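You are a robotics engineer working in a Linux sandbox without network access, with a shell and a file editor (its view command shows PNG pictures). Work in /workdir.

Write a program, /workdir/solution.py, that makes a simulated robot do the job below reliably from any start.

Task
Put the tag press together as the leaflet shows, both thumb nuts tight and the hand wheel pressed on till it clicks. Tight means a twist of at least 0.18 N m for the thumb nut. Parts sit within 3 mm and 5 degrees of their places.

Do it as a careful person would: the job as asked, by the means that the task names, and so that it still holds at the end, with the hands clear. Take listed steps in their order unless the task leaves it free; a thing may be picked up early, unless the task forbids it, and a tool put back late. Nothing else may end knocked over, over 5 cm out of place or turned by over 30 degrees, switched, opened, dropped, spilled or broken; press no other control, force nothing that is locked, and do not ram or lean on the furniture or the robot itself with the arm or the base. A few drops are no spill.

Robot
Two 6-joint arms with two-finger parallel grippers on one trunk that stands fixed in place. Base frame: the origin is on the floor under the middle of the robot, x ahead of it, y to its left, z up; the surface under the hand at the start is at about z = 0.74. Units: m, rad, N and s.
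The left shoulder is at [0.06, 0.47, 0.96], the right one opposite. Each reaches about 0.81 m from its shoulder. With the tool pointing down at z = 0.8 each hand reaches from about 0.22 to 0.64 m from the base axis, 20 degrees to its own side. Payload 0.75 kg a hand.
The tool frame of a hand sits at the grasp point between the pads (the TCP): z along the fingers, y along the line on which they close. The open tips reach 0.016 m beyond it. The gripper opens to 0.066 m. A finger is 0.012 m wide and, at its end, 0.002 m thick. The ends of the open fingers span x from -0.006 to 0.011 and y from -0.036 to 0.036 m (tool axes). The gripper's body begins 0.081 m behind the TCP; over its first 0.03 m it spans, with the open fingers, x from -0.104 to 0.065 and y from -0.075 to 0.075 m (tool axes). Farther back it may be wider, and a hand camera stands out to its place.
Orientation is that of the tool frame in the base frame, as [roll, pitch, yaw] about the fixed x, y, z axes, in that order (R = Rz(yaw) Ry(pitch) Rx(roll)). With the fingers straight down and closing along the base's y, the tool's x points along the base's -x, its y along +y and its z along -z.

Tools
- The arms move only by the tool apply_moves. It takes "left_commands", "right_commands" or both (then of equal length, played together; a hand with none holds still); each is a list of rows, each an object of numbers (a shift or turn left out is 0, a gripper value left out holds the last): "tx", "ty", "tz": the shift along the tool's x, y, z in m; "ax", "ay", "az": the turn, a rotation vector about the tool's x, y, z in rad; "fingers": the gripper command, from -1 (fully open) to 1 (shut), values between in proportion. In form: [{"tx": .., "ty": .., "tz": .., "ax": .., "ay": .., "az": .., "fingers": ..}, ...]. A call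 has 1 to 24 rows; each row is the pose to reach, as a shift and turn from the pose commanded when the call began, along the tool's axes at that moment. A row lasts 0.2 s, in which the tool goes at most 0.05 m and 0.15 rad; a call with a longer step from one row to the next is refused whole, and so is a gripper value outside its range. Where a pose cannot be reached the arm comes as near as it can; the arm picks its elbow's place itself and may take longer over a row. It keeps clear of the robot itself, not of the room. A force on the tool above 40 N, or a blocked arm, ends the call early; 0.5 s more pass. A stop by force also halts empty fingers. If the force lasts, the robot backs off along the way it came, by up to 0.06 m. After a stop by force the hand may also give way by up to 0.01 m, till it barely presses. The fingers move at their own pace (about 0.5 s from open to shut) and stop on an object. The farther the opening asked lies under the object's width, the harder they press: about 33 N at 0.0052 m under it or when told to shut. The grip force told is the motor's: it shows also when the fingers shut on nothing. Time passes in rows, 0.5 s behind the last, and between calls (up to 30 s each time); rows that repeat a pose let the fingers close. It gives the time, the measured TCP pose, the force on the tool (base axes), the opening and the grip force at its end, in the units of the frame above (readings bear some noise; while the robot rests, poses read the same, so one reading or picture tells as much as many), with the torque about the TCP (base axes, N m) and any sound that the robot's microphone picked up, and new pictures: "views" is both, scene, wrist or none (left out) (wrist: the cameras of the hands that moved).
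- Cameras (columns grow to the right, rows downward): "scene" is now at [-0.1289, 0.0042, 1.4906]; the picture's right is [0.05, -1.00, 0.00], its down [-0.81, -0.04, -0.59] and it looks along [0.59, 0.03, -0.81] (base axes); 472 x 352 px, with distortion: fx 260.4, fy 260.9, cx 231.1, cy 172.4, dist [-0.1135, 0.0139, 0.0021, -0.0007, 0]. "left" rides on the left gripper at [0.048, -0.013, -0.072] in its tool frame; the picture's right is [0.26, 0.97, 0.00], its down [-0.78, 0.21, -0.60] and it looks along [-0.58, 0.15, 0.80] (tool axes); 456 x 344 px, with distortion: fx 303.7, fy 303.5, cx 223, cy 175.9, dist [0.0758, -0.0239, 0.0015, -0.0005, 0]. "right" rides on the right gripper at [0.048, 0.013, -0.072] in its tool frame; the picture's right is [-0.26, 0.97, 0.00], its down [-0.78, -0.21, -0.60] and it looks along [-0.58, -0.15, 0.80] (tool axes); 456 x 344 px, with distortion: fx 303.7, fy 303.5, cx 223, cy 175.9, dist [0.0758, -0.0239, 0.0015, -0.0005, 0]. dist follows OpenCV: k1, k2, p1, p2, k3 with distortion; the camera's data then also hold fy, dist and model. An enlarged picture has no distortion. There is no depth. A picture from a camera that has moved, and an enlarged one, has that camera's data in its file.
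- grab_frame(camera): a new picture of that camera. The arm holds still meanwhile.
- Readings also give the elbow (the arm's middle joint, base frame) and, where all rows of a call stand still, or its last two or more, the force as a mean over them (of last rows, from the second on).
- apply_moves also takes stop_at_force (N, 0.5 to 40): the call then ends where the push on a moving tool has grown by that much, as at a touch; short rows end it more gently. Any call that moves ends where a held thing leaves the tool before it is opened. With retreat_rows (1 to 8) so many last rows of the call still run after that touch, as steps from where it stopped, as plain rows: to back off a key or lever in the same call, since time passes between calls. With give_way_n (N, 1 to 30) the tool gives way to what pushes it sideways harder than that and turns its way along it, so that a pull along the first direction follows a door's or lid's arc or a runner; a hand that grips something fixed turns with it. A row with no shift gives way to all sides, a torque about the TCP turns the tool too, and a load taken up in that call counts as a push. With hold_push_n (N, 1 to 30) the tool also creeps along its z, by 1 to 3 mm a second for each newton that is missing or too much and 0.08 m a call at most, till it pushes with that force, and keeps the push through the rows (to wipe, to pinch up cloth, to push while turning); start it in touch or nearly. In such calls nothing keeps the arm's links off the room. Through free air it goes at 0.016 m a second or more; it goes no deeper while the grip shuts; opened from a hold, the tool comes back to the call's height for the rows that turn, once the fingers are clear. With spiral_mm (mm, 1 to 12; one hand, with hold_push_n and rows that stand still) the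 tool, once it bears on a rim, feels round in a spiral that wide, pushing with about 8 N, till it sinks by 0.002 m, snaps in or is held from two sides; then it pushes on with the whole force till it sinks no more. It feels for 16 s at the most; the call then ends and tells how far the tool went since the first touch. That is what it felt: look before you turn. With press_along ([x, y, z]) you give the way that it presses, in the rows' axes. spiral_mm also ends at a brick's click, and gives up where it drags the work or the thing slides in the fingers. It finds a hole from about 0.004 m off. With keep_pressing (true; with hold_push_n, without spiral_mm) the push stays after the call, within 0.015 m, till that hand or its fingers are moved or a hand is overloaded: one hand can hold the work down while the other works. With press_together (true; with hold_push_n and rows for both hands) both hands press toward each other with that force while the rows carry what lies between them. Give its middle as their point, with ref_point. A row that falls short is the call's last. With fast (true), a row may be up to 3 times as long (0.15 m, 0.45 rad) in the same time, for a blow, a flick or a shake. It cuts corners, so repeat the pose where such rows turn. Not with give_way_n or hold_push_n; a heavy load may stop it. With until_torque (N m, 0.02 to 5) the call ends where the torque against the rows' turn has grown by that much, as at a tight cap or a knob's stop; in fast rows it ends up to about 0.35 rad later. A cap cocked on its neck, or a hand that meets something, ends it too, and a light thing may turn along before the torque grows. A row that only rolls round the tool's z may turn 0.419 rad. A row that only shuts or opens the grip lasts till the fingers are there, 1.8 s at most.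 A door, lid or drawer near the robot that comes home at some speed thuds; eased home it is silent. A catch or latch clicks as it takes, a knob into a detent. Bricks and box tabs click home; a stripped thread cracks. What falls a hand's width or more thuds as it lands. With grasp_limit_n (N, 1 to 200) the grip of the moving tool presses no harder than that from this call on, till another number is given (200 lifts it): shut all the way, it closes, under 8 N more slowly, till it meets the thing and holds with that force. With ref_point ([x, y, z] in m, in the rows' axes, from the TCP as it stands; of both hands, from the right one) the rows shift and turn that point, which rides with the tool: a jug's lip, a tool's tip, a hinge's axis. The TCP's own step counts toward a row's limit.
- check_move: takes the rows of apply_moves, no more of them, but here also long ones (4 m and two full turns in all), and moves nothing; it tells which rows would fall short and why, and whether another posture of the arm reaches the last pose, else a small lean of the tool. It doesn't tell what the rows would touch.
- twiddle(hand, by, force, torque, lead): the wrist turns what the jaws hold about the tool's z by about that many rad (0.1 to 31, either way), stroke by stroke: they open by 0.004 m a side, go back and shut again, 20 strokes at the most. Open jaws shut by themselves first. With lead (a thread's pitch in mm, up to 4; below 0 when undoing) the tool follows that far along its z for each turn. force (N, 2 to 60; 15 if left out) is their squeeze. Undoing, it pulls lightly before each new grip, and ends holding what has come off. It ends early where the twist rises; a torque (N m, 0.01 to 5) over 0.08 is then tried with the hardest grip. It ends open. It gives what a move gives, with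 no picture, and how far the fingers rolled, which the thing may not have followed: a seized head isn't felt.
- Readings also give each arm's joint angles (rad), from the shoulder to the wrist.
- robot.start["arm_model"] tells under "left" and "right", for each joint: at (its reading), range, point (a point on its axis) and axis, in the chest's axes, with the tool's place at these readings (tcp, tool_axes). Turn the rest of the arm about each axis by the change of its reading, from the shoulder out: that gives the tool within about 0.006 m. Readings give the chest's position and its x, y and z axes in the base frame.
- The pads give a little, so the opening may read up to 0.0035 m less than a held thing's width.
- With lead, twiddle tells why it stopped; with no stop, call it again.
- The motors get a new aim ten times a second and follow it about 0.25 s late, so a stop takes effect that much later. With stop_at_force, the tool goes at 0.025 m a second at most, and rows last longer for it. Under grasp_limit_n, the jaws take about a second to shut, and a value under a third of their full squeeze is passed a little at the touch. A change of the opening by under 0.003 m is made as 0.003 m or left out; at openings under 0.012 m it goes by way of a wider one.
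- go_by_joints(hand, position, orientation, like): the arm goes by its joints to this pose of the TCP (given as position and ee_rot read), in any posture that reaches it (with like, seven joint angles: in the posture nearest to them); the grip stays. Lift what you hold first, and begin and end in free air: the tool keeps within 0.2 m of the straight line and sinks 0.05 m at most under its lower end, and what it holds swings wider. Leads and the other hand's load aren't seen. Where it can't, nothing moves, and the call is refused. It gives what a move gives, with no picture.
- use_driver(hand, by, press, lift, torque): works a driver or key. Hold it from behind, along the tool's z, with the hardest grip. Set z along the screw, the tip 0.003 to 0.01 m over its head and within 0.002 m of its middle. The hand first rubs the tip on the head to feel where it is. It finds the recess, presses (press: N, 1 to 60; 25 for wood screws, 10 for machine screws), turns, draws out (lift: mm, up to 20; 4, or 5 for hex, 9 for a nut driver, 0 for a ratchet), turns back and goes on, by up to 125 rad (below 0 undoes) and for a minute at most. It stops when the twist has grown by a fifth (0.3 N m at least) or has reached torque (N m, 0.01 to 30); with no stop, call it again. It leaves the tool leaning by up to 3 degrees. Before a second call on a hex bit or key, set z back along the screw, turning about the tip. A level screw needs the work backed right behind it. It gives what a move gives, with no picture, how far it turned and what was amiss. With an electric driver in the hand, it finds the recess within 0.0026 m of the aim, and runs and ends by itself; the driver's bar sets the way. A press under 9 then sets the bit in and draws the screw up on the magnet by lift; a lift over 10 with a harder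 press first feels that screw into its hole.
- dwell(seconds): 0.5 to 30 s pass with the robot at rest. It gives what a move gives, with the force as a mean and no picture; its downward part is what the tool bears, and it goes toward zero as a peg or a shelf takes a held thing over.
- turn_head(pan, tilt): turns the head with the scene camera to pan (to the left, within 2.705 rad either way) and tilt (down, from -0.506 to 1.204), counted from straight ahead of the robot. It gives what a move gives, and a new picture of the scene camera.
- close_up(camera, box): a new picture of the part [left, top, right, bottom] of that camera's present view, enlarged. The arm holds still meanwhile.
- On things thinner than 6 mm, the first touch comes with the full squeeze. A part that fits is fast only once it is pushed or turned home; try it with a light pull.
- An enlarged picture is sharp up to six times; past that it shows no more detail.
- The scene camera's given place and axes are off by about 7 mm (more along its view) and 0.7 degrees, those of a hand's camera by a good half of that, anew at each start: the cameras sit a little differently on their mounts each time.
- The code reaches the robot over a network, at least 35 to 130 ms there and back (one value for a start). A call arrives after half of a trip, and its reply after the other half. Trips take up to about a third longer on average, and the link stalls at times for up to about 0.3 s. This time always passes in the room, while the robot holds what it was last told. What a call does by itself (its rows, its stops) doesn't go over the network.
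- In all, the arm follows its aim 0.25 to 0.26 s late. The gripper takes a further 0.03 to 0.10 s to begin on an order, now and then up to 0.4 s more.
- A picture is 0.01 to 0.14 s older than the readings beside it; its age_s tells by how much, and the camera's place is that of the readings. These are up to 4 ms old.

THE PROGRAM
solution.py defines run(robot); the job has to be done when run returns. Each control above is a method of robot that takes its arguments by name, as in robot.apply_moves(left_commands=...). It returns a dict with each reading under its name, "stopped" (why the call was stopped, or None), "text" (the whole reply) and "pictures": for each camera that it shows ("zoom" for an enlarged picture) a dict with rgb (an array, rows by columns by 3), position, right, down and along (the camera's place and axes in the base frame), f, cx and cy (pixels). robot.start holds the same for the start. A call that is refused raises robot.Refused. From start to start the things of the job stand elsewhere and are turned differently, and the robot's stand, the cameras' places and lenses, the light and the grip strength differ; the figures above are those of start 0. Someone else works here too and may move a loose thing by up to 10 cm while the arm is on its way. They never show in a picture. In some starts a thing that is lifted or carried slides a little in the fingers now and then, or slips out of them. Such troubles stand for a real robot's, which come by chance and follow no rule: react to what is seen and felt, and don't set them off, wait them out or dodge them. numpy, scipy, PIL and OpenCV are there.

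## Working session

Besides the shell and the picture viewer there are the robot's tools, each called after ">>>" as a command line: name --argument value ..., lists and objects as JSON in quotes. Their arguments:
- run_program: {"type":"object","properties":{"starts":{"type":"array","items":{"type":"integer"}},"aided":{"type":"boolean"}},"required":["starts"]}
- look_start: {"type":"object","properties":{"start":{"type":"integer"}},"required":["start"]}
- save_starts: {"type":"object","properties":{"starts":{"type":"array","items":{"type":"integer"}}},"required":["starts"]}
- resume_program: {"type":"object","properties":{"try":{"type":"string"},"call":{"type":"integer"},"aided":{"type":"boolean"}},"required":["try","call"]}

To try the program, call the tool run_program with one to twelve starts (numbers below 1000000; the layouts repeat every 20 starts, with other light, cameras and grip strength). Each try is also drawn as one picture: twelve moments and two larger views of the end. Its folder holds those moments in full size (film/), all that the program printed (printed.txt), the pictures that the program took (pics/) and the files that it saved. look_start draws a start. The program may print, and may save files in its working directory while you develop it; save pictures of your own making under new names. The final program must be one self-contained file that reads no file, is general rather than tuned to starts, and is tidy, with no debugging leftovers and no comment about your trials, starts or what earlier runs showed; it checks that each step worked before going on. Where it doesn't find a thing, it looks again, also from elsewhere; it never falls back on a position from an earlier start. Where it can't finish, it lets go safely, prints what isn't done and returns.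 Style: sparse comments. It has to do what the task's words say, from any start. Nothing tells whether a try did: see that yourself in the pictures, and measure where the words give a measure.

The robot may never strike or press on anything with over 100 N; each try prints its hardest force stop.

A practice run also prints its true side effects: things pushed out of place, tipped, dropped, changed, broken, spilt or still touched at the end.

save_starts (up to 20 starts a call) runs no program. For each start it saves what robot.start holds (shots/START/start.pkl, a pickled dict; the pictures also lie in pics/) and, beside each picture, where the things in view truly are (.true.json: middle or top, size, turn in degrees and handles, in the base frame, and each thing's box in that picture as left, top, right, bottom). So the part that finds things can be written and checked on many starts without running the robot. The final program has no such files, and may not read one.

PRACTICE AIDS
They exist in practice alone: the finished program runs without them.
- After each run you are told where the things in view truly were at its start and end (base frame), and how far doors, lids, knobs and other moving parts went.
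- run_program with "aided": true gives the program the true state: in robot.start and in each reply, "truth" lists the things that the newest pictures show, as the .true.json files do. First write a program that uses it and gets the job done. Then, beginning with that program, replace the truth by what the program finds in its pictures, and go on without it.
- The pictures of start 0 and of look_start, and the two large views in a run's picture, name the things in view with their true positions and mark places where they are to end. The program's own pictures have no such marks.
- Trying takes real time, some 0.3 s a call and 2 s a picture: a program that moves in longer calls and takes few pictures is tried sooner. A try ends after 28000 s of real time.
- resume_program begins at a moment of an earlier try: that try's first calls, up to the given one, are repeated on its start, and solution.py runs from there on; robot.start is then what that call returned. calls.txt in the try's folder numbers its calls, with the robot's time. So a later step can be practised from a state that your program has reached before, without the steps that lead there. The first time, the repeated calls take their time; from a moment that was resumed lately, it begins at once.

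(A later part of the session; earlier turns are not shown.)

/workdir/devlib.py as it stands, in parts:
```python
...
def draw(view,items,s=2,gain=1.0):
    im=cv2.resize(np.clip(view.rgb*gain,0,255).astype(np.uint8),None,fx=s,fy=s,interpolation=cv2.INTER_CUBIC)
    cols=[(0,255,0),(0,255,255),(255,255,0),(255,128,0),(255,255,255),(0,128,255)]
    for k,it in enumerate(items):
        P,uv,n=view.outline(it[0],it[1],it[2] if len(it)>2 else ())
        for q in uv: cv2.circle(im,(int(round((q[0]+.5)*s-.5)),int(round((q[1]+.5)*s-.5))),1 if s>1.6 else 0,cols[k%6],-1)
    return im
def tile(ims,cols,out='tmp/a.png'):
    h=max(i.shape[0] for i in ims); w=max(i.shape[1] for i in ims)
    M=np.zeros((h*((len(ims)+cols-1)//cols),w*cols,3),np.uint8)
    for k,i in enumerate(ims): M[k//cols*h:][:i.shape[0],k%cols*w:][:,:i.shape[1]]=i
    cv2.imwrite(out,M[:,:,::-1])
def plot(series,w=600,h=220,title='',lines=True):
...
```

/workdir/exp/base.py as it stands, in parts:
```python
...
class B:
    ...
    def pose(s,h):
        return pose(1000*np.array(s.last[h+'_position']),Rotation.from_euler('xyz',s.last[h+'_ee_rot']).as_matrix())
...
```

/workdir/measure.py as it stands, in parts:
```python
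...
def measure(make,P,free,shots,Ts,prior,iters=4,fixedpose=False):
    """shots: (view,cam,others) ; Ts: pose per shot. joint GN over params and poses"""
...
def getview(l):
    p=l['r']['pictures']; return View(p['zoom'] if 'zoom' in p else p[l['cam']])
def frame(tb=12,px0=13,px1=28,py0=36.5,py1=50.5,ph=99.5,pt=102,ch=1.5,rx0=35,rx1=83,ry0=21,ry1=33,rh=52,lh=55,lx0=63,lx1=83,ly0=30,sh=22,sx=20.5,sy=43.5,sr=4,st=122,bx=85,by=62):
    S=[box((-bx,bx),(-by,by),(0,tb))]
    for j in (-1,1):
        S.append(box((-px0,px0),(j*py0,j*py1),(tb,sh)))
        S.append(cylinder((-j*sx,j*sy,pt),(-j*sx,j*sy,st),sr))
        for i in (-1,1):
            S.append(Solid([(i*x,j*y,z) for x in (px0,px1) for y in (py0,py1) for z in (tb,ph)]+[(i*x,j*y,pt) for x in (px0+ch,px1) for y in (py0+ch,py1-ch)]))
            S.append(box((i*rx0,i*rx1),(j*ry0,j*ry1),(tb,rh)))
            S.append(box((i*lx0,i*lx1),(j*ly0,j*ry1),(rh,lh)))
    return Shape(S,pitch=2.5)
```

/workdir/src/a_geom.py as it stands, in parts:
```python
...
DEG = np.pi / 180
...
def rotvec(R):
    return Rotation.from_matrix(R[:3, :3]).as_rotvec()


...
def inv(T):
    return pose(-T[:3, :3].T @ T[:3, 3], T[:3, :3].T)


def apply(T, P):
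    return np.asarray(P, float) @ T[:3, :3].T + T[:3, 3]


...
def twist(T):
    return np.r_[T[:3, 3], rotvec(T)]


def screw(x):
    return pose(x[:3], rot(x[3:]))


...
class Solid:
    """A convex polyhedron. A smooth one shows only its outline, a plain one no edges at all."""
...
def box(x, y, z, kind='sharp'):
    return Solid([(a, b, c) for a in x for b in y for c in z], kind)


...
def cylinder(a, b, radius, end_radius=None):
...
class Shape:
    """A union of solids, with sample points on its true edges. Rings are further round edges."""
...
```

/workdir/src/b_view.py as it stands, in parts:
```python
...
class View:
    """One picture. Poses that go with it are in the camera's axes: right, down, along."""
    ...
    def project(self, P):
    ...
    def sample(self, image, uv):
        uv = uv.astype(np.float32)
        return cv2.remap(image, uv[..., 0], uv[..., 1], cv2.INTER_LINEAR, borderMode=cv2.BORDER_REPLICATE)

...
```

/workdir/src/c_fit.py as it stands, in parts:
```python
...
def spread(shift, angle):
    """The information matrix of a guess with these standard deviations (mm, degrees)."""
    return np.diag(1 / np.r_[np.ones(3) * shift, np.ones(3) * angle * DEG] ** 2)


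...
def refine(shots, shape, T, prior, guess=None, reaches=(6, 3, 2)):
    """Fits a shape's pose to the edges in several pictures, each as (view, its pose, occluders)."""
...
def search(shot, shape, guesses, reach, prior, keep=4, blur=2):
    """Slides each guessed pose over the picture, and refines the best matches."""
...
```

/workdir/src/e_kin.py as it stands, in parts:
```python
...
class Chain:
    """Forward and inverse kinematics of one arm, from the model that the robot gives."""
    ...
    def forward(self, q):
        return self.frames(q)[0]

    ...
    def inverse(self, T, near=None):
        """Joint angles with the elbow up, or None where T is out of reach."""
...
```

```bash
cd /workdir; python3 - <<'EOF'
s=open('measure.py').read()
a=s.index('def frame(')
s=s[:a]+'''def frame(tb=12,px0=12.3,px1=28,py0=36,py1=50,ph=97.5,pt=99.5,ch=1.3,rx0=34,rx1=81.5,ry0=20,ry1=33,rh=52,lh=55,lx0=62,lx1=82,ly0=29.4,sh=23,sx=20,sy=43,sr=3.9,st=121,bx=85,by=62,br=2.5,sc=1):
    a=np.arange(4)*np.pi/6
    S=[Solid([(i*(bx-br+br*np.cos(u)*np.cos(v)),j*(by-br+br*np.cos(u)*np.sin(v)),tb/2+k*(tb/2-br+br*np.sin(u))) for i in(-1,1) for j in(-1,1) for k in(-1,1) for u in a for v in a[::3]],'smooth')]
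    for j in (-1,1):
        S.append(box((-px0,px0),(j*py0,j*py1),(tb,sh)))
        S.append(cylinder((-j*sx,j*sy,pt),(-j*sx,j*sy,st-sc),sr))
        S.append(cylinder((-j*sx,j*sy,st-sc),(-j*sx,j*sy,st),sr,sr-sc))
        for i in (-1,1):
            S.append(Solid([(i*x,j*y,z) for x in (px0,px1) for y in (py0,py1) for z in (tb,ph)]+[(i*x,j*y,pt) for x in (px0+ch,px1) for y in (py0+ch,py1-ch)]))
            S.append(box((i*rx0,i*rx1),(j*ry0,j*ry1),(tb,rh)))
            S.append(box((i*lx0,i*lx1),(j*ly0,j*ry1),(rh,lh)))
    return Shape(S,pitch=2.5)
'''
open('measure.py','w').write(s)
EOF
cat > m1.py <<'EOF'
from measure import *
import inspect,time
L=pickle.load(open('runs/003_start1/log.pkl','rb'))
L+=[l for d in ('006_start2','006_start14') for l in pickle.load(open(f'runs/{d}/log.pkl','rb'))[1] if l['tag']=='rand'][::2]
F=pose((450,-60,746))
sh=frame(); shots=[];Ts=[]
for i,l in enumerate(L):
    if l['cam']=='scene': continue
    v=getview(l); shot=(v,v.told,[])
    if l['box'] is None: f=search(shot,sh,[F],40,spread(10,3))[0]
    else: f=refine([shot],sh,f.T,spread(10,3))
    if f.score>0.3: shots.append(shot); Ts.append(f.T)
P={k:p.default for k,p in inspect.signature(frame).parameters.items()}
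P,Ts=measure(frame,P,[k for k in P if k not in('sy','tb')],shots,Ts,spread(10,3),6)
ims=[]
for l in pickle.load(open('runs/006_start2/log.pkl','rb'))[1]:
    if l['tag']=='side' and l['box']:
        im=(255*(getview(l).rgb/255.)**0.6).astype(np.uint8); ims.append(cv2.resize(im,None,fx=1.35,fy=1.35,interpolation=cv2.INTER_CUBIC))
tile(ims,3)
EOF
python3 m1.py
```

```text
{'px0': '12.33±0.01', 'px1': '27.93±0.02', 'py0': '35.97±0.02', 'py1': '49.98±0.03', 'ph': '98.15±0.10', 'pt': '99.95±0.10', 'ch': '1.37±0.02', 'rx0': '34.20±0.03', 'rx1': '81.42±0.06', 'ry0': '20.20±0.02', 'ry1': '33.20±0.03', 'rh': '52.62±0.06', 'lh': '55.54±0.09', 'lx0': '62.00±0.07', 'lx1': '81.71±0.10', 'ly0': '29.36±0.04', 'sh': '23.75±0.07', 'sx': '20.04±0.03', 'sr': '3.74±0.02', 'st': '121.37±0.12', 'bx': '84.52±0.08', 'by': '61.46±0.06', 'br': '1.67±0.13', 'sc': '0.79±0.03'} scores [0.61 0.62 0.6  0.59 0.61 0.62 0.57 0.59 0.59 0.63 0.63 0.65 0.36 0.67 0.69 0.61 0.61 0.58 0.58 0.6  0.6  0.59]
```

View /workdir/tmp/a.png

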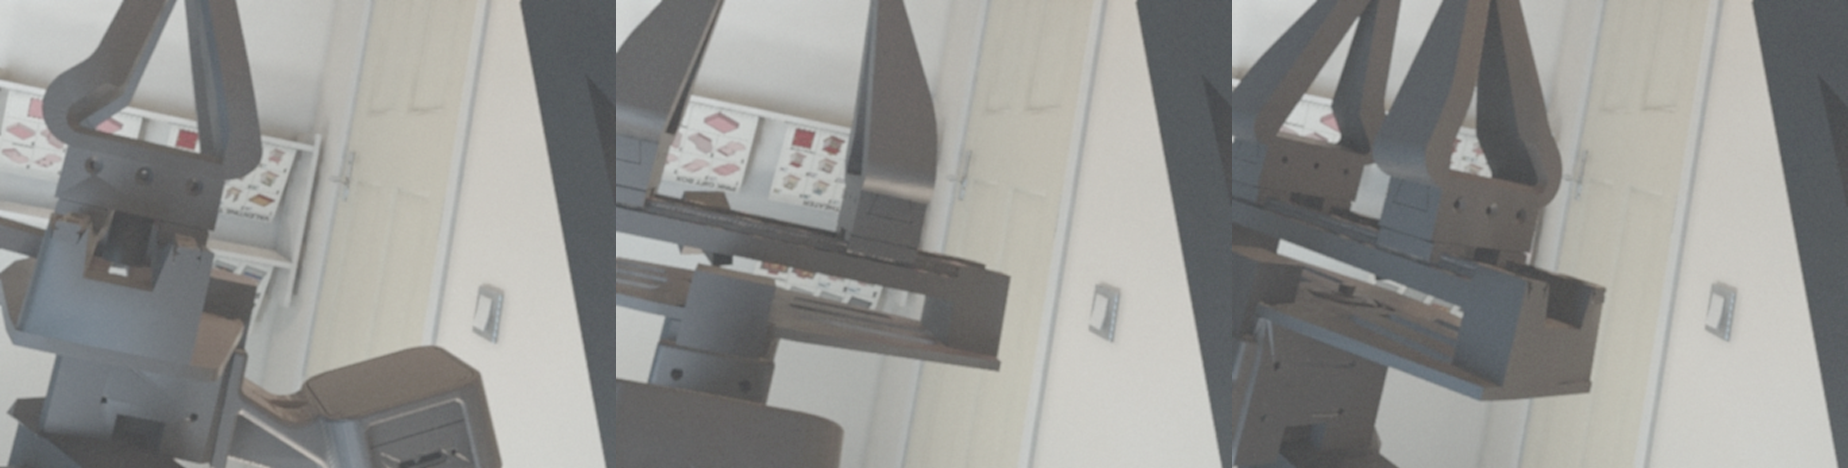

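```bash
cd /workdir; python3 - <<'EOF'
from measure import *
ims=[]
L=[l for l in pickle.load(open('runs/006_start2/log.pkl','rb'))[1] if l['tag']=='side' and not l['box']]
for l,plane in ((L[0],'xz'),(L[1],'yz')):
    v=getview(l); r=l['last']; T=pose(1000*np.array(r['right_position']),Rotation.from_euler('xyz',r['right_ee_rot']).as_matrix())
    print(apply(inv(T),v.told[:3,3]))
    s=5; a,z=np.meshgrid(np.arange(-110,80,1/s),np.arange(30,-135,-1/s))
    P=np.stack([a,0*a+22,z],-1) if plane=='xz' else np.stack([0*a,a+15,z],-1)
    im=v.sample((255*(v.rgb/255.)**0.6).astype(np.uint8),v.project(apply(inv(v.told)@T,P)))
    for k in range(-110,80,10):
        cv2.line(im,((k+110)*s,0),((k+110)*s,2000),(255,255,0) if k%50==0 else (120,160,120),1); cv2.putText(im,str(k+(15 if plane=='yz' else 0)),((k+110)*s+2,12),0,0.4,(255,0,0))
    for k in range(30,-135,-10):
        cv2.line(im,(0,(30-k)*s),(2000,(30-k)*s),(255,255,0) if k%50==0 else (120,160,120),1); cv2.putText(im,str(k),(2,(30-k)*s-2),0,0.4,(255,0,0))
    ims.append(im)
tile(ims,2)
EOF
cat > a2.py <<'EOF'
from measure import *
sh=frame(px0=12.3,px1=28,ph=98.1,pt=100,ch=1.4,rx0=34.2,rx1=81.5,ry0=20.2,ry1=33.2,rh=52.7,lh=55.6,lx1=81.7,sh=23.8,sr=3.8,st=121.5,bx=84.6,by=61.6,br=1.8,sc=0.8)
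F=pose((450,-60,746))
ims=[]
for d in ('006_start2','006_start14'):
    log,pics,st=pickle.load(open(f'runs/{d}/log.pkl','rb')); h='right'
    ch=Chain(st['arm_model'][h],pose(1000*np.array(st['chest position'])))
    D=[]
    for l in pics:
        if l['tag']=='side': continue
        v=getview(l); f=search((v,v.told,[]),sh,[F],45,spread(15,4))[0]
        r=l['last']; T=pose(1000*np.array(r['right_position']),Rotation.from_euler('xyz',r['right_ee_rot']).as_matrix())
        C=F@inv(f.T)@v.told
        D.append((l['tag'],T,v.told,C,f.score))
    pickle.dump((D,st),open(f'tmp/cal_{d}.pkl','wb'))
    M=inv(D[0][1])@D[0][2]
    q=np.array([ch.inverse(x[2]@inv(M)) for x in D]); qt=np.array([ch.inverse(x[3]@inv(M)) if ch.inverse(x[3]@inv(M)) is not None else np.full(6,0.) for x in D])
    n=np.arange(len(D)); print(np.array([x[4] for x in D]))
    E=np.array([np.r_[(x[3]@inv(M))[:3,3]-x[1][:3,3],rotvec(x[3]@inv(x[2]))/DEG] for x in D])
    ims.append(plot([(n,E[:,k]) for k in range(3)],w=900,h=300,title='true-read pos xyz (b,r,g)')); ims.append(plot([(n,E[:,k]) for k in range(3,6)],w=900,h=300,title='rot'))
    ims.append(plot([(n[:37],((qt-q)[:37,k]-(qt-q)[0,k])/DEG) for k in range(3)],w=900,h=300,title='dq 0-2')); ims.append(plot([(n[:37],((qt-q)[:37,k]-(qt-q)[0,k])/DEG) for k in range(3,6)],w=900,h=300,title='dq 3-5'))
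tile(ims,2,'tmp/b.png')
EOF
python3 a2.py
```

```text
[ 15.08 247.54 -56.09]
[-247.86   18.71  -55.06]
[0.66 0.6  0.62 0.65 0.67 0.66 0.66 0.68 0.67 0.67 0.66 0.66 0.66 0.66 0.68 0.66 0.66 0.66 0.66 0.65 0.65 0.66 0.66 0.66 0.66 0.66 0.67 0.66 0.67 0.67 0.66 0.67 0.66 0.67 0.67 0.66 0.67 0.27 0.63
 0.28 0.34 0.24 0.67 0.39 0.64 0.27 0.53 0.23 0.26 0.68 0.27]
[0.58 0.53 0.54 0.56 0.59 0.58 0.58 0.58 0.57 0.57 0.58 0.58 0.58 0.57 0.58 0.57 0.58 0.58 0.58 0.56 0.56 0.57 0.58 0.57 0.57 0.57 0.58 0.58 0.57 0.58 0.57 0.58 0.58 0.57 0.58 0.59 0.58 0.61 0.57
 0.6  0.56 0.59 0.59 0.58 0.59 0.59 0.59 0.6  0.59 0.59 0.57]
```

View /workdir/tmp/a.png

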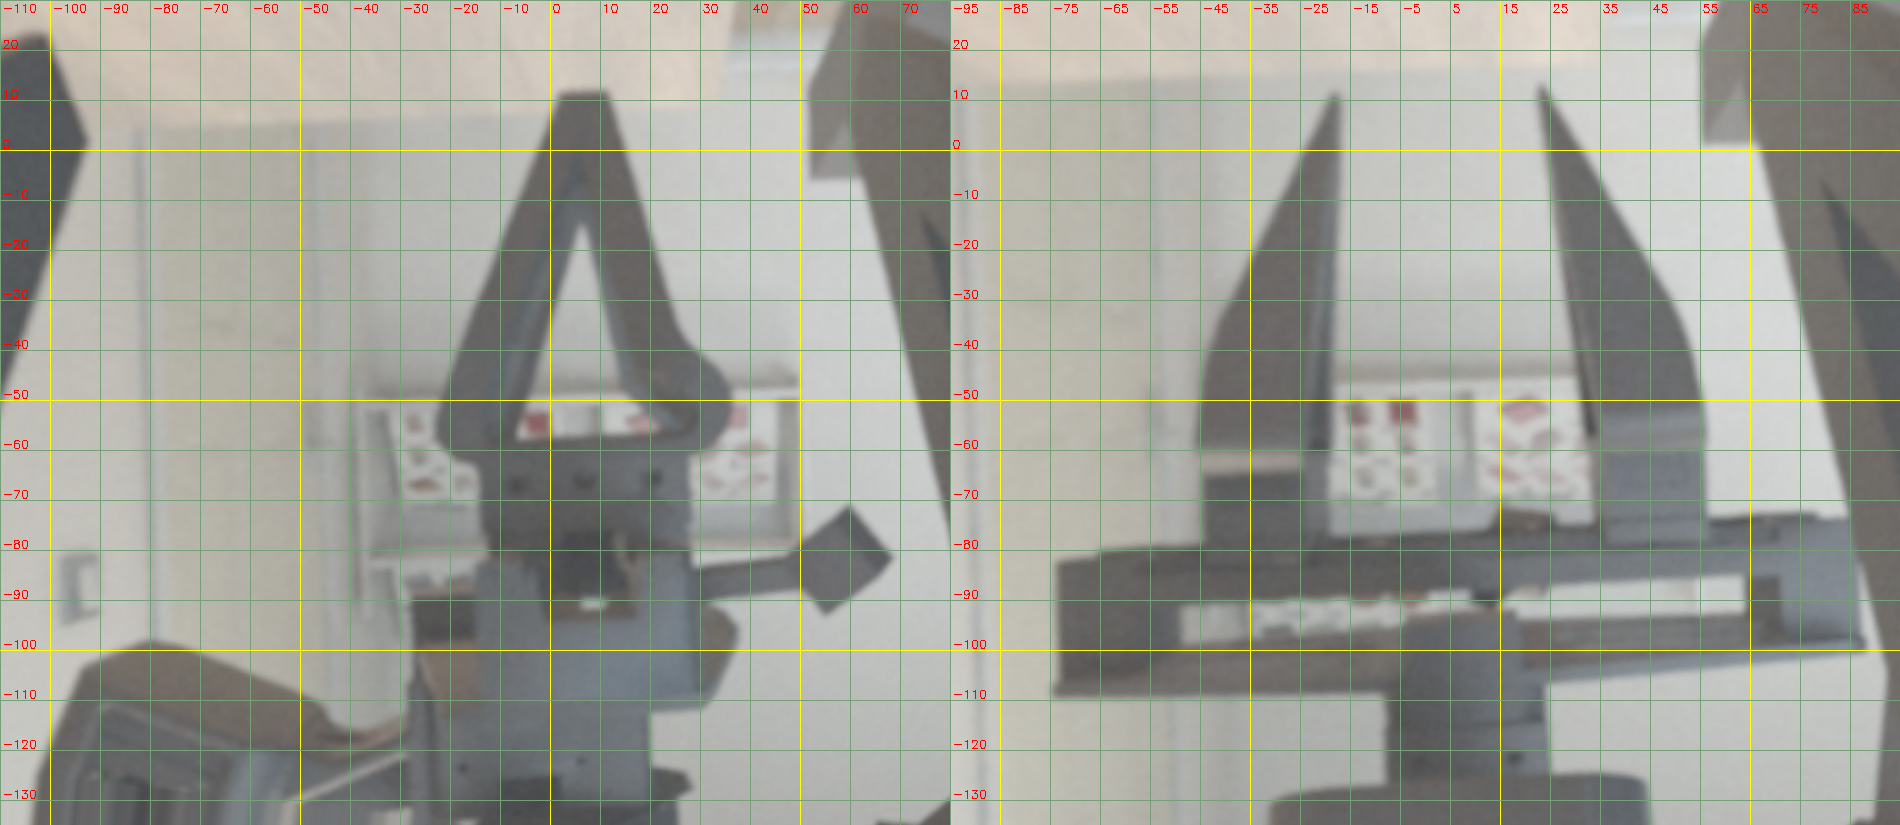

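View /workdir/tmp/b.png

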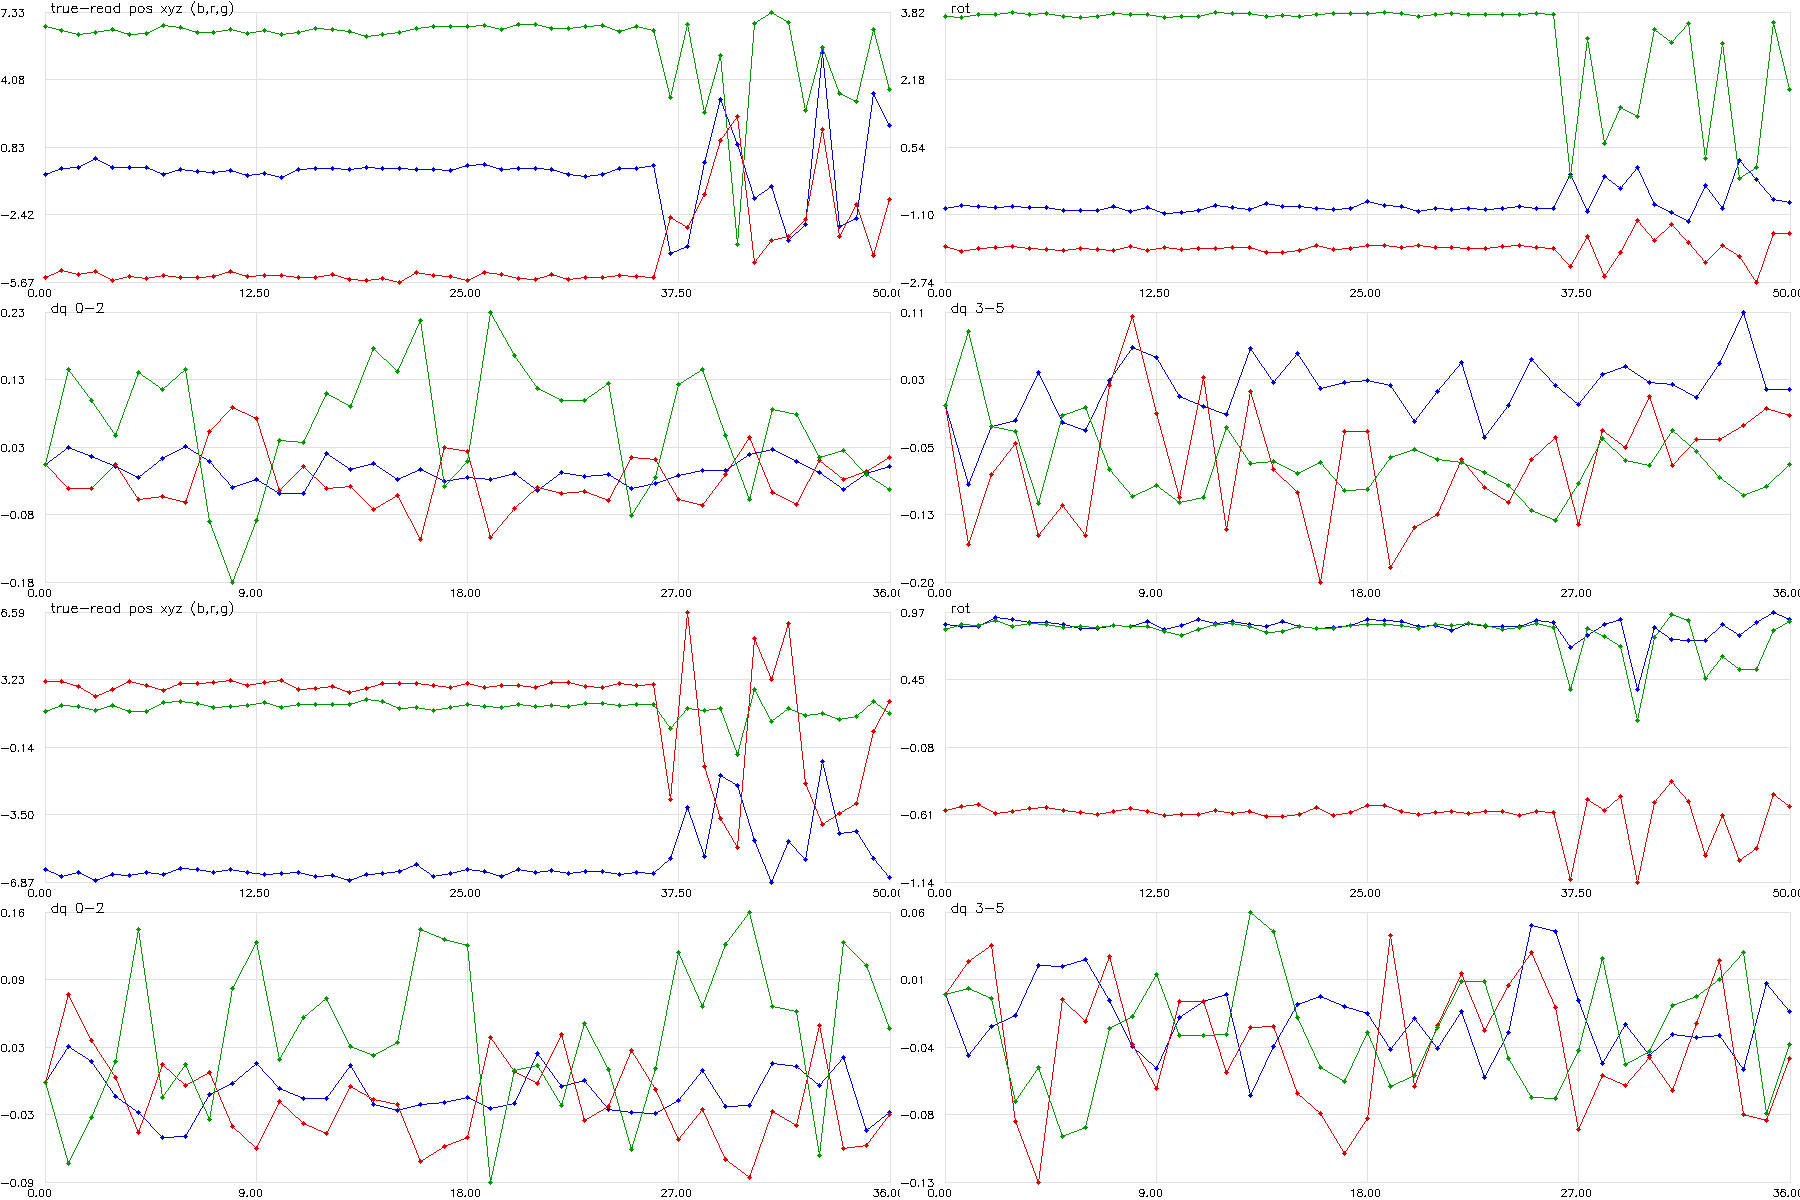

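```bash
cd /workdir
cat > m3.py <<'EOF'
from measure import *
import inspect
def fing(x0=-5,x1=5,t=1.5,tip=16,sx0=0.36,sx1=0.28,si=0.07,so=0.45,g=0,w=66.1):
    S=[]
    for j in(-1,1):
        pts=[]
        for d in (0,40):
            pts+=[(x,j*(w/2+g+y),tip-d) for x in (x0-sx0*d,x1+sx1*d) for y in (si*d,t+so*d)]
        S.append(Solid(pts,'smooth'))
    s=Shape(S,pitch=0.8); s.rows=s.rows[s.rows[:,2]>-12]; return s
P={k:p.default for k,p in inspect.signature(fing).parameters.items()}
sh=fing(); shots=[];Ts=[];M=[]
for s in range(20):
    st=pickle.load(open(f'shots/{s}/start.pkl','rb'))
    for h in('left','right'):
        v=View(st['pictures'][h]); T=pose(1000*np.array(st[h+'_position']),Rotation.from_euler('xyz',st[h+'_ee_rot']).as_matrix())
        shot=(v,inv(T)@v.told,[]); M.append(twist(shot[1]))
        f=search(shot,sh,[pose((0.6*k,0,-0.8*k)) for k in (-6,-3,0,3,6)],40,spread(3,0.3))[0]
        shots.append(shot);Ts.append(f.T)
print(np.array(M)[::2].mean(0),np.array(M)[::2].std(0),np.array(M)[1::2].mean(0))
P,Ts=measure(fing,P,['x1','t','sx0','sx1','si','so'],shots,Ts,spread(3,0.3),6)
X=np.array([twist(T)*[1,1,1,57,57,57] for T in Ts]); print(X[::2].mean(0),X[1::2].mean(0),X.std(0)); print(X[:8])
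sh=fing(**P)
tile([draw(s[0],[(sh,inv(s[1])@T)],s=1,gain=1.6) for s,T in list(zip(shots,Ts))[:8]],4)
EOF
python3 m3.py
cat > a3.py <<'EOF'
from measure import *
for d in ('006_start2','006_start14'):
    D,st=pickle.load(open(f'tmp/cal_{d}.pkl','rb')); ch=Chain(st['arm_model']['right'],pose(1000*np.array(st['chest position'])))
    M=inv(D[0][1])@D[0][2]
    D=[x for i,x in enumerate(D) if x[4]>0.55 and (i>36 or i%9==0)]
    q=[ch.inverse(x[2]@inv(M)) for x in D]
    def res(x):
        return np.concatenate([twist(inv(ch.forward(a+x[:6]*DEG)@M@screw(x[6:12]*[1,1,1,DEG,DEG,DEG]))@pose(x[12:15])@o[3])*[1,1,1,150,150,150] for a,o in zip(q,D)]+[x*0.03])
    s=least_squares(res,np.zeros(15)); print(len(D),s.x, s.fun[:-15].reshape(-1,6).std(0))
EOF
python3 a3.py
```

```text
[ 48.17 -12.27 -72.04  -0.54  -0.42   1.26] [0.89 0.9  0.26 0.   0.   0.  ] [ 48.67  12.8  -71.43  -0.45  -0.58   1.76]
{'x1': '3.59±0.08', 't': '0.10±1.82', 'sx0': '0.44±0.13', 'sx1': '0.65±0.03', 'si': '-0.16±0.03', 'so': '1.01±1.82'} scores [0.33 0.22 0.3  0.25 0.23 0.31 0.31 0.26 0.3  0.25 0.27 0.29 0.27 0.26 0.22 0.28 0.32 0.27 0.25 0.27 0.32 0.28 0.25 0.25 0.29 0.26 0.27 0.23 0.28 0.26 0.25 0.31 0.23 0.24 0.26 0.28 0.29 0.25 0.23
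 0.22]
[ 3.02  0.43  3.4  -0.55 -0.22  0.07] [ 4.39 -0.67  3.32  0.26 -0.31 -0.17] [3.26 3.7  3.39 0.69 0.7  0.45]
[[ 1.92  0.74  2.07 -0.7   0.16 -0.15]
 [ 7.93  6.39  4.3   1.5   0.96 -0.27]
 [ 3.82 -0.74 -3.95 -0.52 -0.05 -0.05]
 [ 9.18 -8.56  1.45 -0.13 -0.26 -0.51]
 [ 1.21 -0.09 -0.97 -1.01 -0.62  0.41]
 [ 2.18  6.08  7.34  0.01 -0.82 -0.19]
 [ 5.8   1.02  4.03  0.33 -1.47 -0.22]
 [ 6.15  0.94  3.09  0.51 -0.69  0.52]]
9 [-0.16 -0.46  0.99 -1.71 -0.94 -4.11 -5.23  2.92 -6.87 -0.26 -0.26  0.47  4.38 -5.37  0.4 ] [0.18 0.22 0.15 0.16 0.2  0.18]
19 [ 0.03 -0.27  0.39  0.24 -1.08  0.11  1.18 -3.37 -2.75 -0.11  0.57 -0.7   2.32  1.18 -0.74] [0.17 0.24 0.17 0.17 0.13 0.1 ]
```

View /workdir/tmp/a.png

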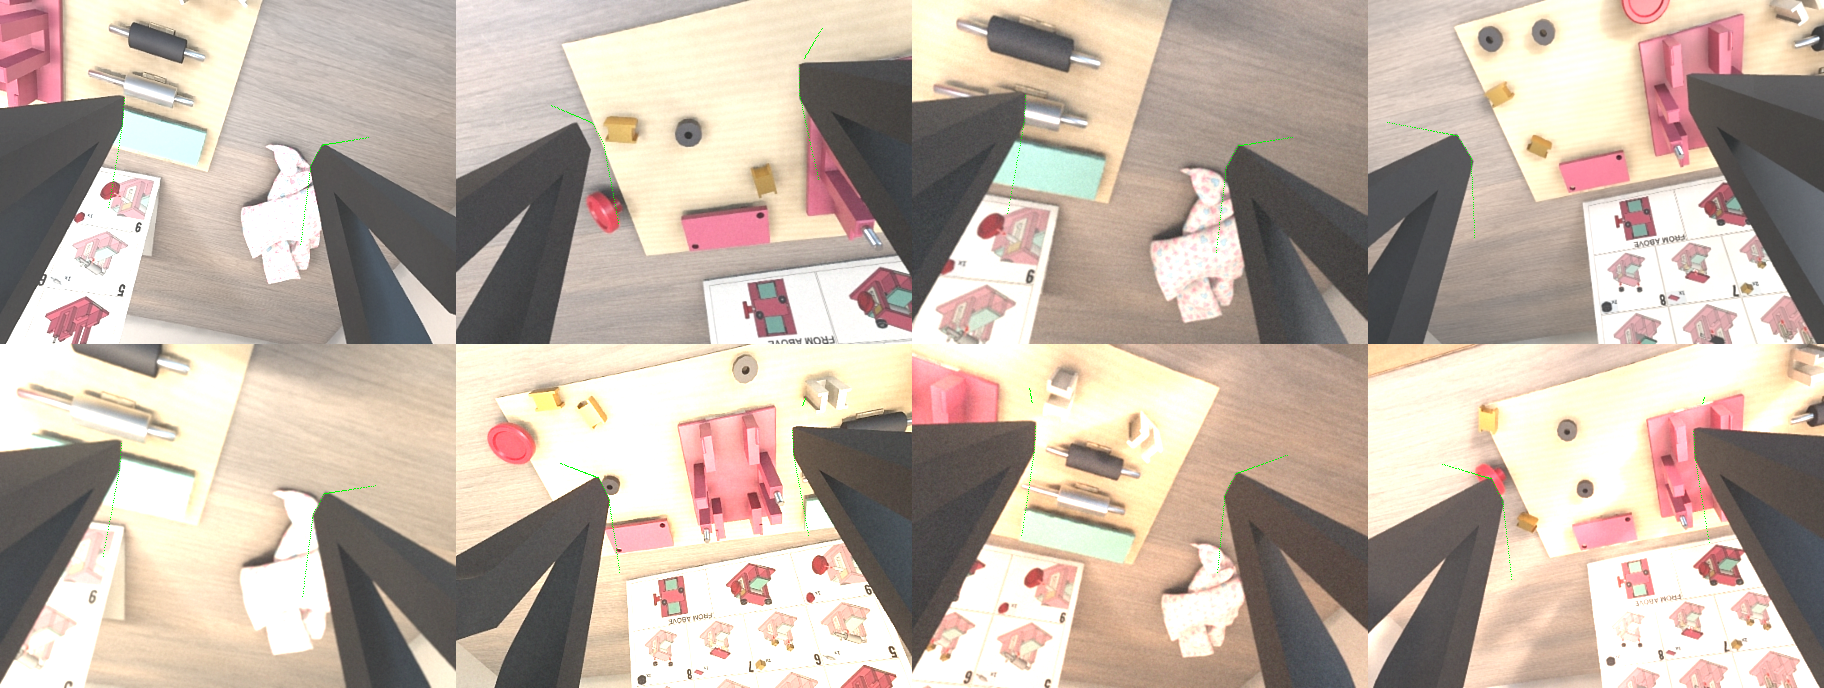

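```bash
cd /workdir; python3 - <<'EOF'
s=open('m3.py').read()
s=s.replace("sx0=0.36,sx1=0.28,si=0.07,so=0.45","sx0=14.4,sx1=11.2,si=2.8,so=18").replace("for d in (0,40):","for d in (0,1):").replace("tip-d)","tip-40*d)")
s=s.replace("['x1','t','sx0','sx1','si','so']","['x1','t','sx0','sx1','si','so']")
open('m3.py','w').write(s)
EOF
python3 m3.py
```

```text
[ 48.17 -12.27 -72.04  -0.54  -0.42   1.26] [0.89 0.9  0.26 0.   0.   0.  ] [ 48.67  12.8  -71.43  -0.45  -0.58   1.76]
{'x1': '4.94±0.05', 't': '1.10±0.16', 'sx0': '13.11±0.24', 'sx1': '10.72±0.15', 'si': '3.19±0.12', 'so': '12.56±0.52'} scores [0.79 0.63 0.61 0.45 0.63 0.66 0.64 0.63 0.38 0.6  0.78 0.62 0.74 0.64 0.43 0.64 0.66 0.62 0.61 0.66 0.76 0.63 0.64 0.63 0.63 0.41 0.64 0.68 0.76 0.67 0.69 0.66 0.63 0.77 0.65 0.68 0.67 0.54 0.51
 0.52]
[ 1.86  0.56  3.47 -0.37  0.21 -0.15] [ 3.46 -0.8   3.56  0.3   0.02 -0.18] [3.36 3.76 3.45 0.52 1.01 0.74]
[[ 0.65  0.65  2.22 -1.01  1.28 -0.59]
 [ 7.95  6.15  4.63  1.1   2.02  0.99]
 [ 2.85 -0.6  -3.86 -0.31 -0.96 -0.08]
 [ 6.71 -9.56  3.89  0.41 -0.42 -0.62]
 [ 0.44  0.12 -1.12 -0.57 -1.25  0.31]
 [ 1.07  6.14  7.42  0.13 -0.8  -0.1 ]
 [ 4.83  0.83  4.06 -0.1  -0.67 -0.18]
 [ 5.16  0.71  3.08  0.03 -0.75  0.46]]
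```

View /workdir/tmp/a.png

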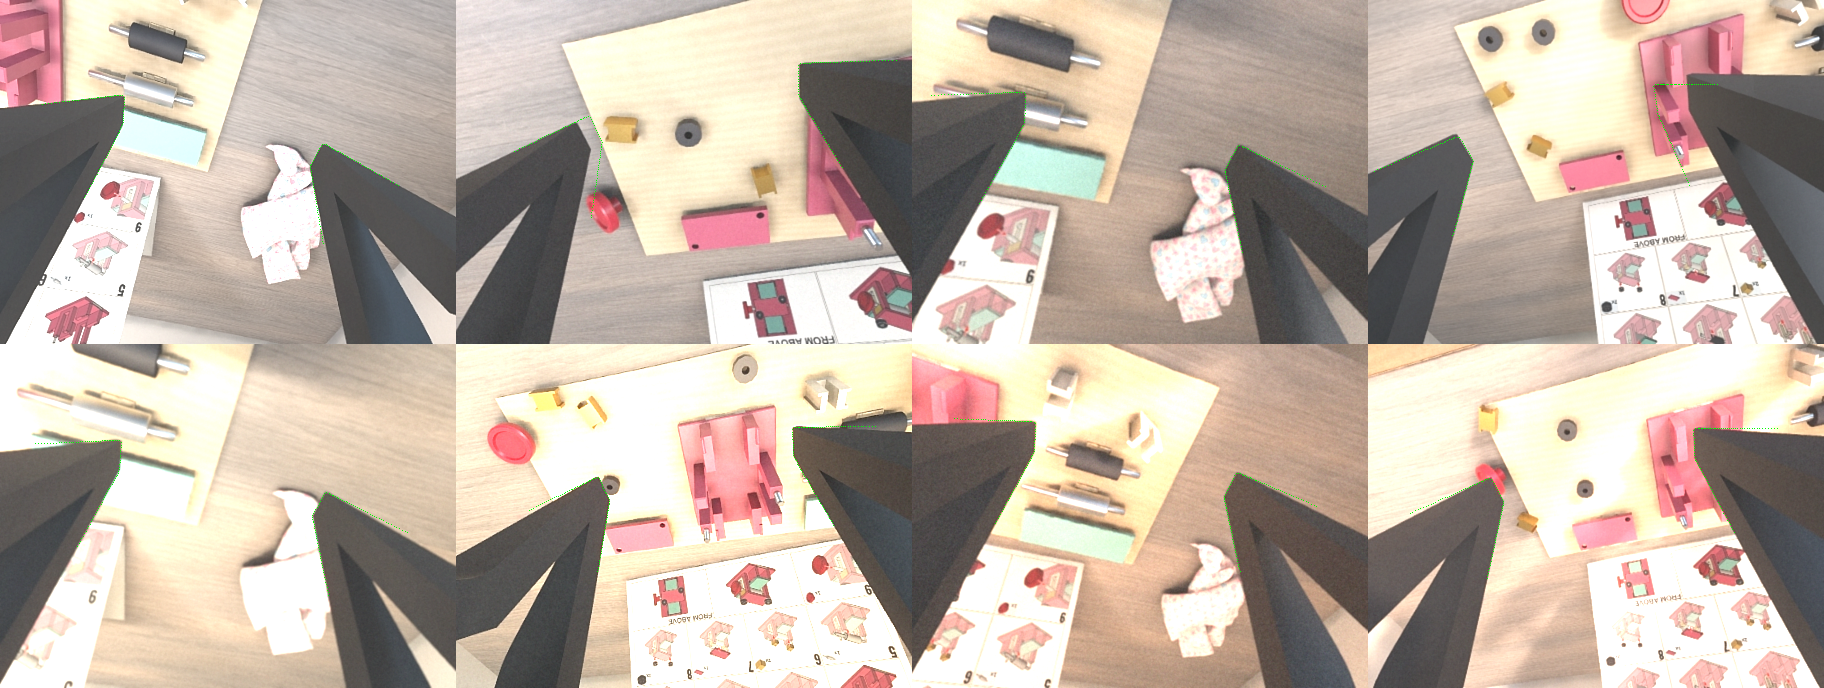

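```bash
cd /workdir; cat > m4.py <<'EOF'
from measure import *
def fing(x0=-2.1,x1=7.9,t=1.1,tip=16,sx0=13.1,sx1=10.7,si=3.2,so=12.6,g=0,w=66.1):
    S=[]
    for j in(-1,1):
        pts=[]
        for d in (0,1):
            pts+=[(x,j*(w/2+g+y),tip-40*d) for x in (x0-sx0*d,x1+sx1*d) for y in (si*d,t+so*d)]
        S.append(Solid(pts,'smooth'))
    s=Shape(S,pitch=0.8); s.rows=s.rows[s.rows[:,2]>-4]; return s
log,pics,st=pickle.load(open('runs/005_start1/log.pkl','rb'))
ims=[]
for g in (0,-0.7,-1.4):
  for l in pics[:8:2]+pics[1:8:2]:
    h=l['cam']; r=l['last']; v=getview(l); T=pose(1000*np.array(r[h+'_position']),Rotation.from_euler('xyz',r[h+'_ee_rot']).as_matrix())
    sh=fing(w=1000*r[h+'_width'],g=g); shot=(v,inv(T)@v.told,[])
    f=search(shot,sh,[pose((0.5*k,0,-0.87*k)) for k in range(-14,15,2)],40,spread(5,0.1),keep=8)[0]
    print(g,h,r[h+'_width'],round(f.score,2),twist(f.T)*[1,1,1,57,57,57])
EOF
python3 m4.py
```

```text
0 left 0.0661 0.77 [-0.15 -0.21 -4.12 -0.02  0.05  0.01]
0 left 0.05 0.79 [ 0.04 -0.32 -4.4  -0.04  0.03  0.05]
0 left 0.0329 0.76 [ 0.32 -0.32 -4.72 -0.05  0.    0.06]
0 left 0.0169 0.63 [ 0.67 -0.56 -5.53 -0.07 -0.04  0.03]
0 right 0.0661 0.68 [ 9.09 -2.49 -8.57  0.05  0.03 -0.04]
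0 right 0.05 0.7 [ 9.14 -2.52 -8.66  0.07  0.03 -0.07]
0 right 0.0329 0.71 [ 9.6  -2.57 -8.76  0.05  0.02 -0.07]
0 right 0.0169 0.7 [ 7.12 -4.12 -3.87  0.01  0.04 -0.01]
-0.7 left 0.0661 0.7 [ 0.8  -0.46 -6.09 -0.01  0.04 -0.  ]
-0.7 left 0.05 0.71 [ 1.29 -0.65 -7.05 -0.02  0.03  0.02]
-0.7 left 0.0329 0.65 [ 2.27 -0.82 -8.92 -0.04 -0.    0.04]
-0.7 left 0.0169 0.49 [  3.77  -1.52 -12.13  -0.11  -0.04   0.05]
-0.7 right 0.0661 0.6 [  9.9   -2.14 -10.4    0.04   0.02  -0.01]
-0.7 right 0.05 0.62 [ 10.18  -2.06 -11.14   0.03   0.02  -0.02]
-0.7 right 0.0329 0.62 [ 11.15  -1.9  -12.48  -0.02   0.03   0.03]
-0.7 right 0.0169 0.74 [ 7.17 -4.79 -3.95  0.01  0.04 -0.01]
-1.4 left 0.0661 0.59 [ 1.79 -0.71 -8.25 -0.01  0.04  0.  ]
-1.4 left 0.05 0.6 [  2.67  -0.97 -10.16  -0.04   0.04   0.05]
-1.4 left 0.0329 0.6 [  4.5   -1.35 -13.91  -0.06  -0.01   0.07]
-1.4 left 0.0169 0.51 [  3.79  -2.08 -11.75  -0.03  -0.01   0.  ]
-1.4 right 0.0661 0.5 [ 10.73  -1.76 -12.33   0.01   0.     0.03]
-1.4 right 0.05 0.5 [ 11.26  -1.59 -13.8    0.01   0.01   0.01]
-1.4 right 0.0329 0.54 [ 12.9   -1.18 -17.01   0.     0.03  -0.01]
-1.4 right 0.0169 0.74 [ 7.25 -5.43 -4.17  0.01  0.04 -0.01]
```

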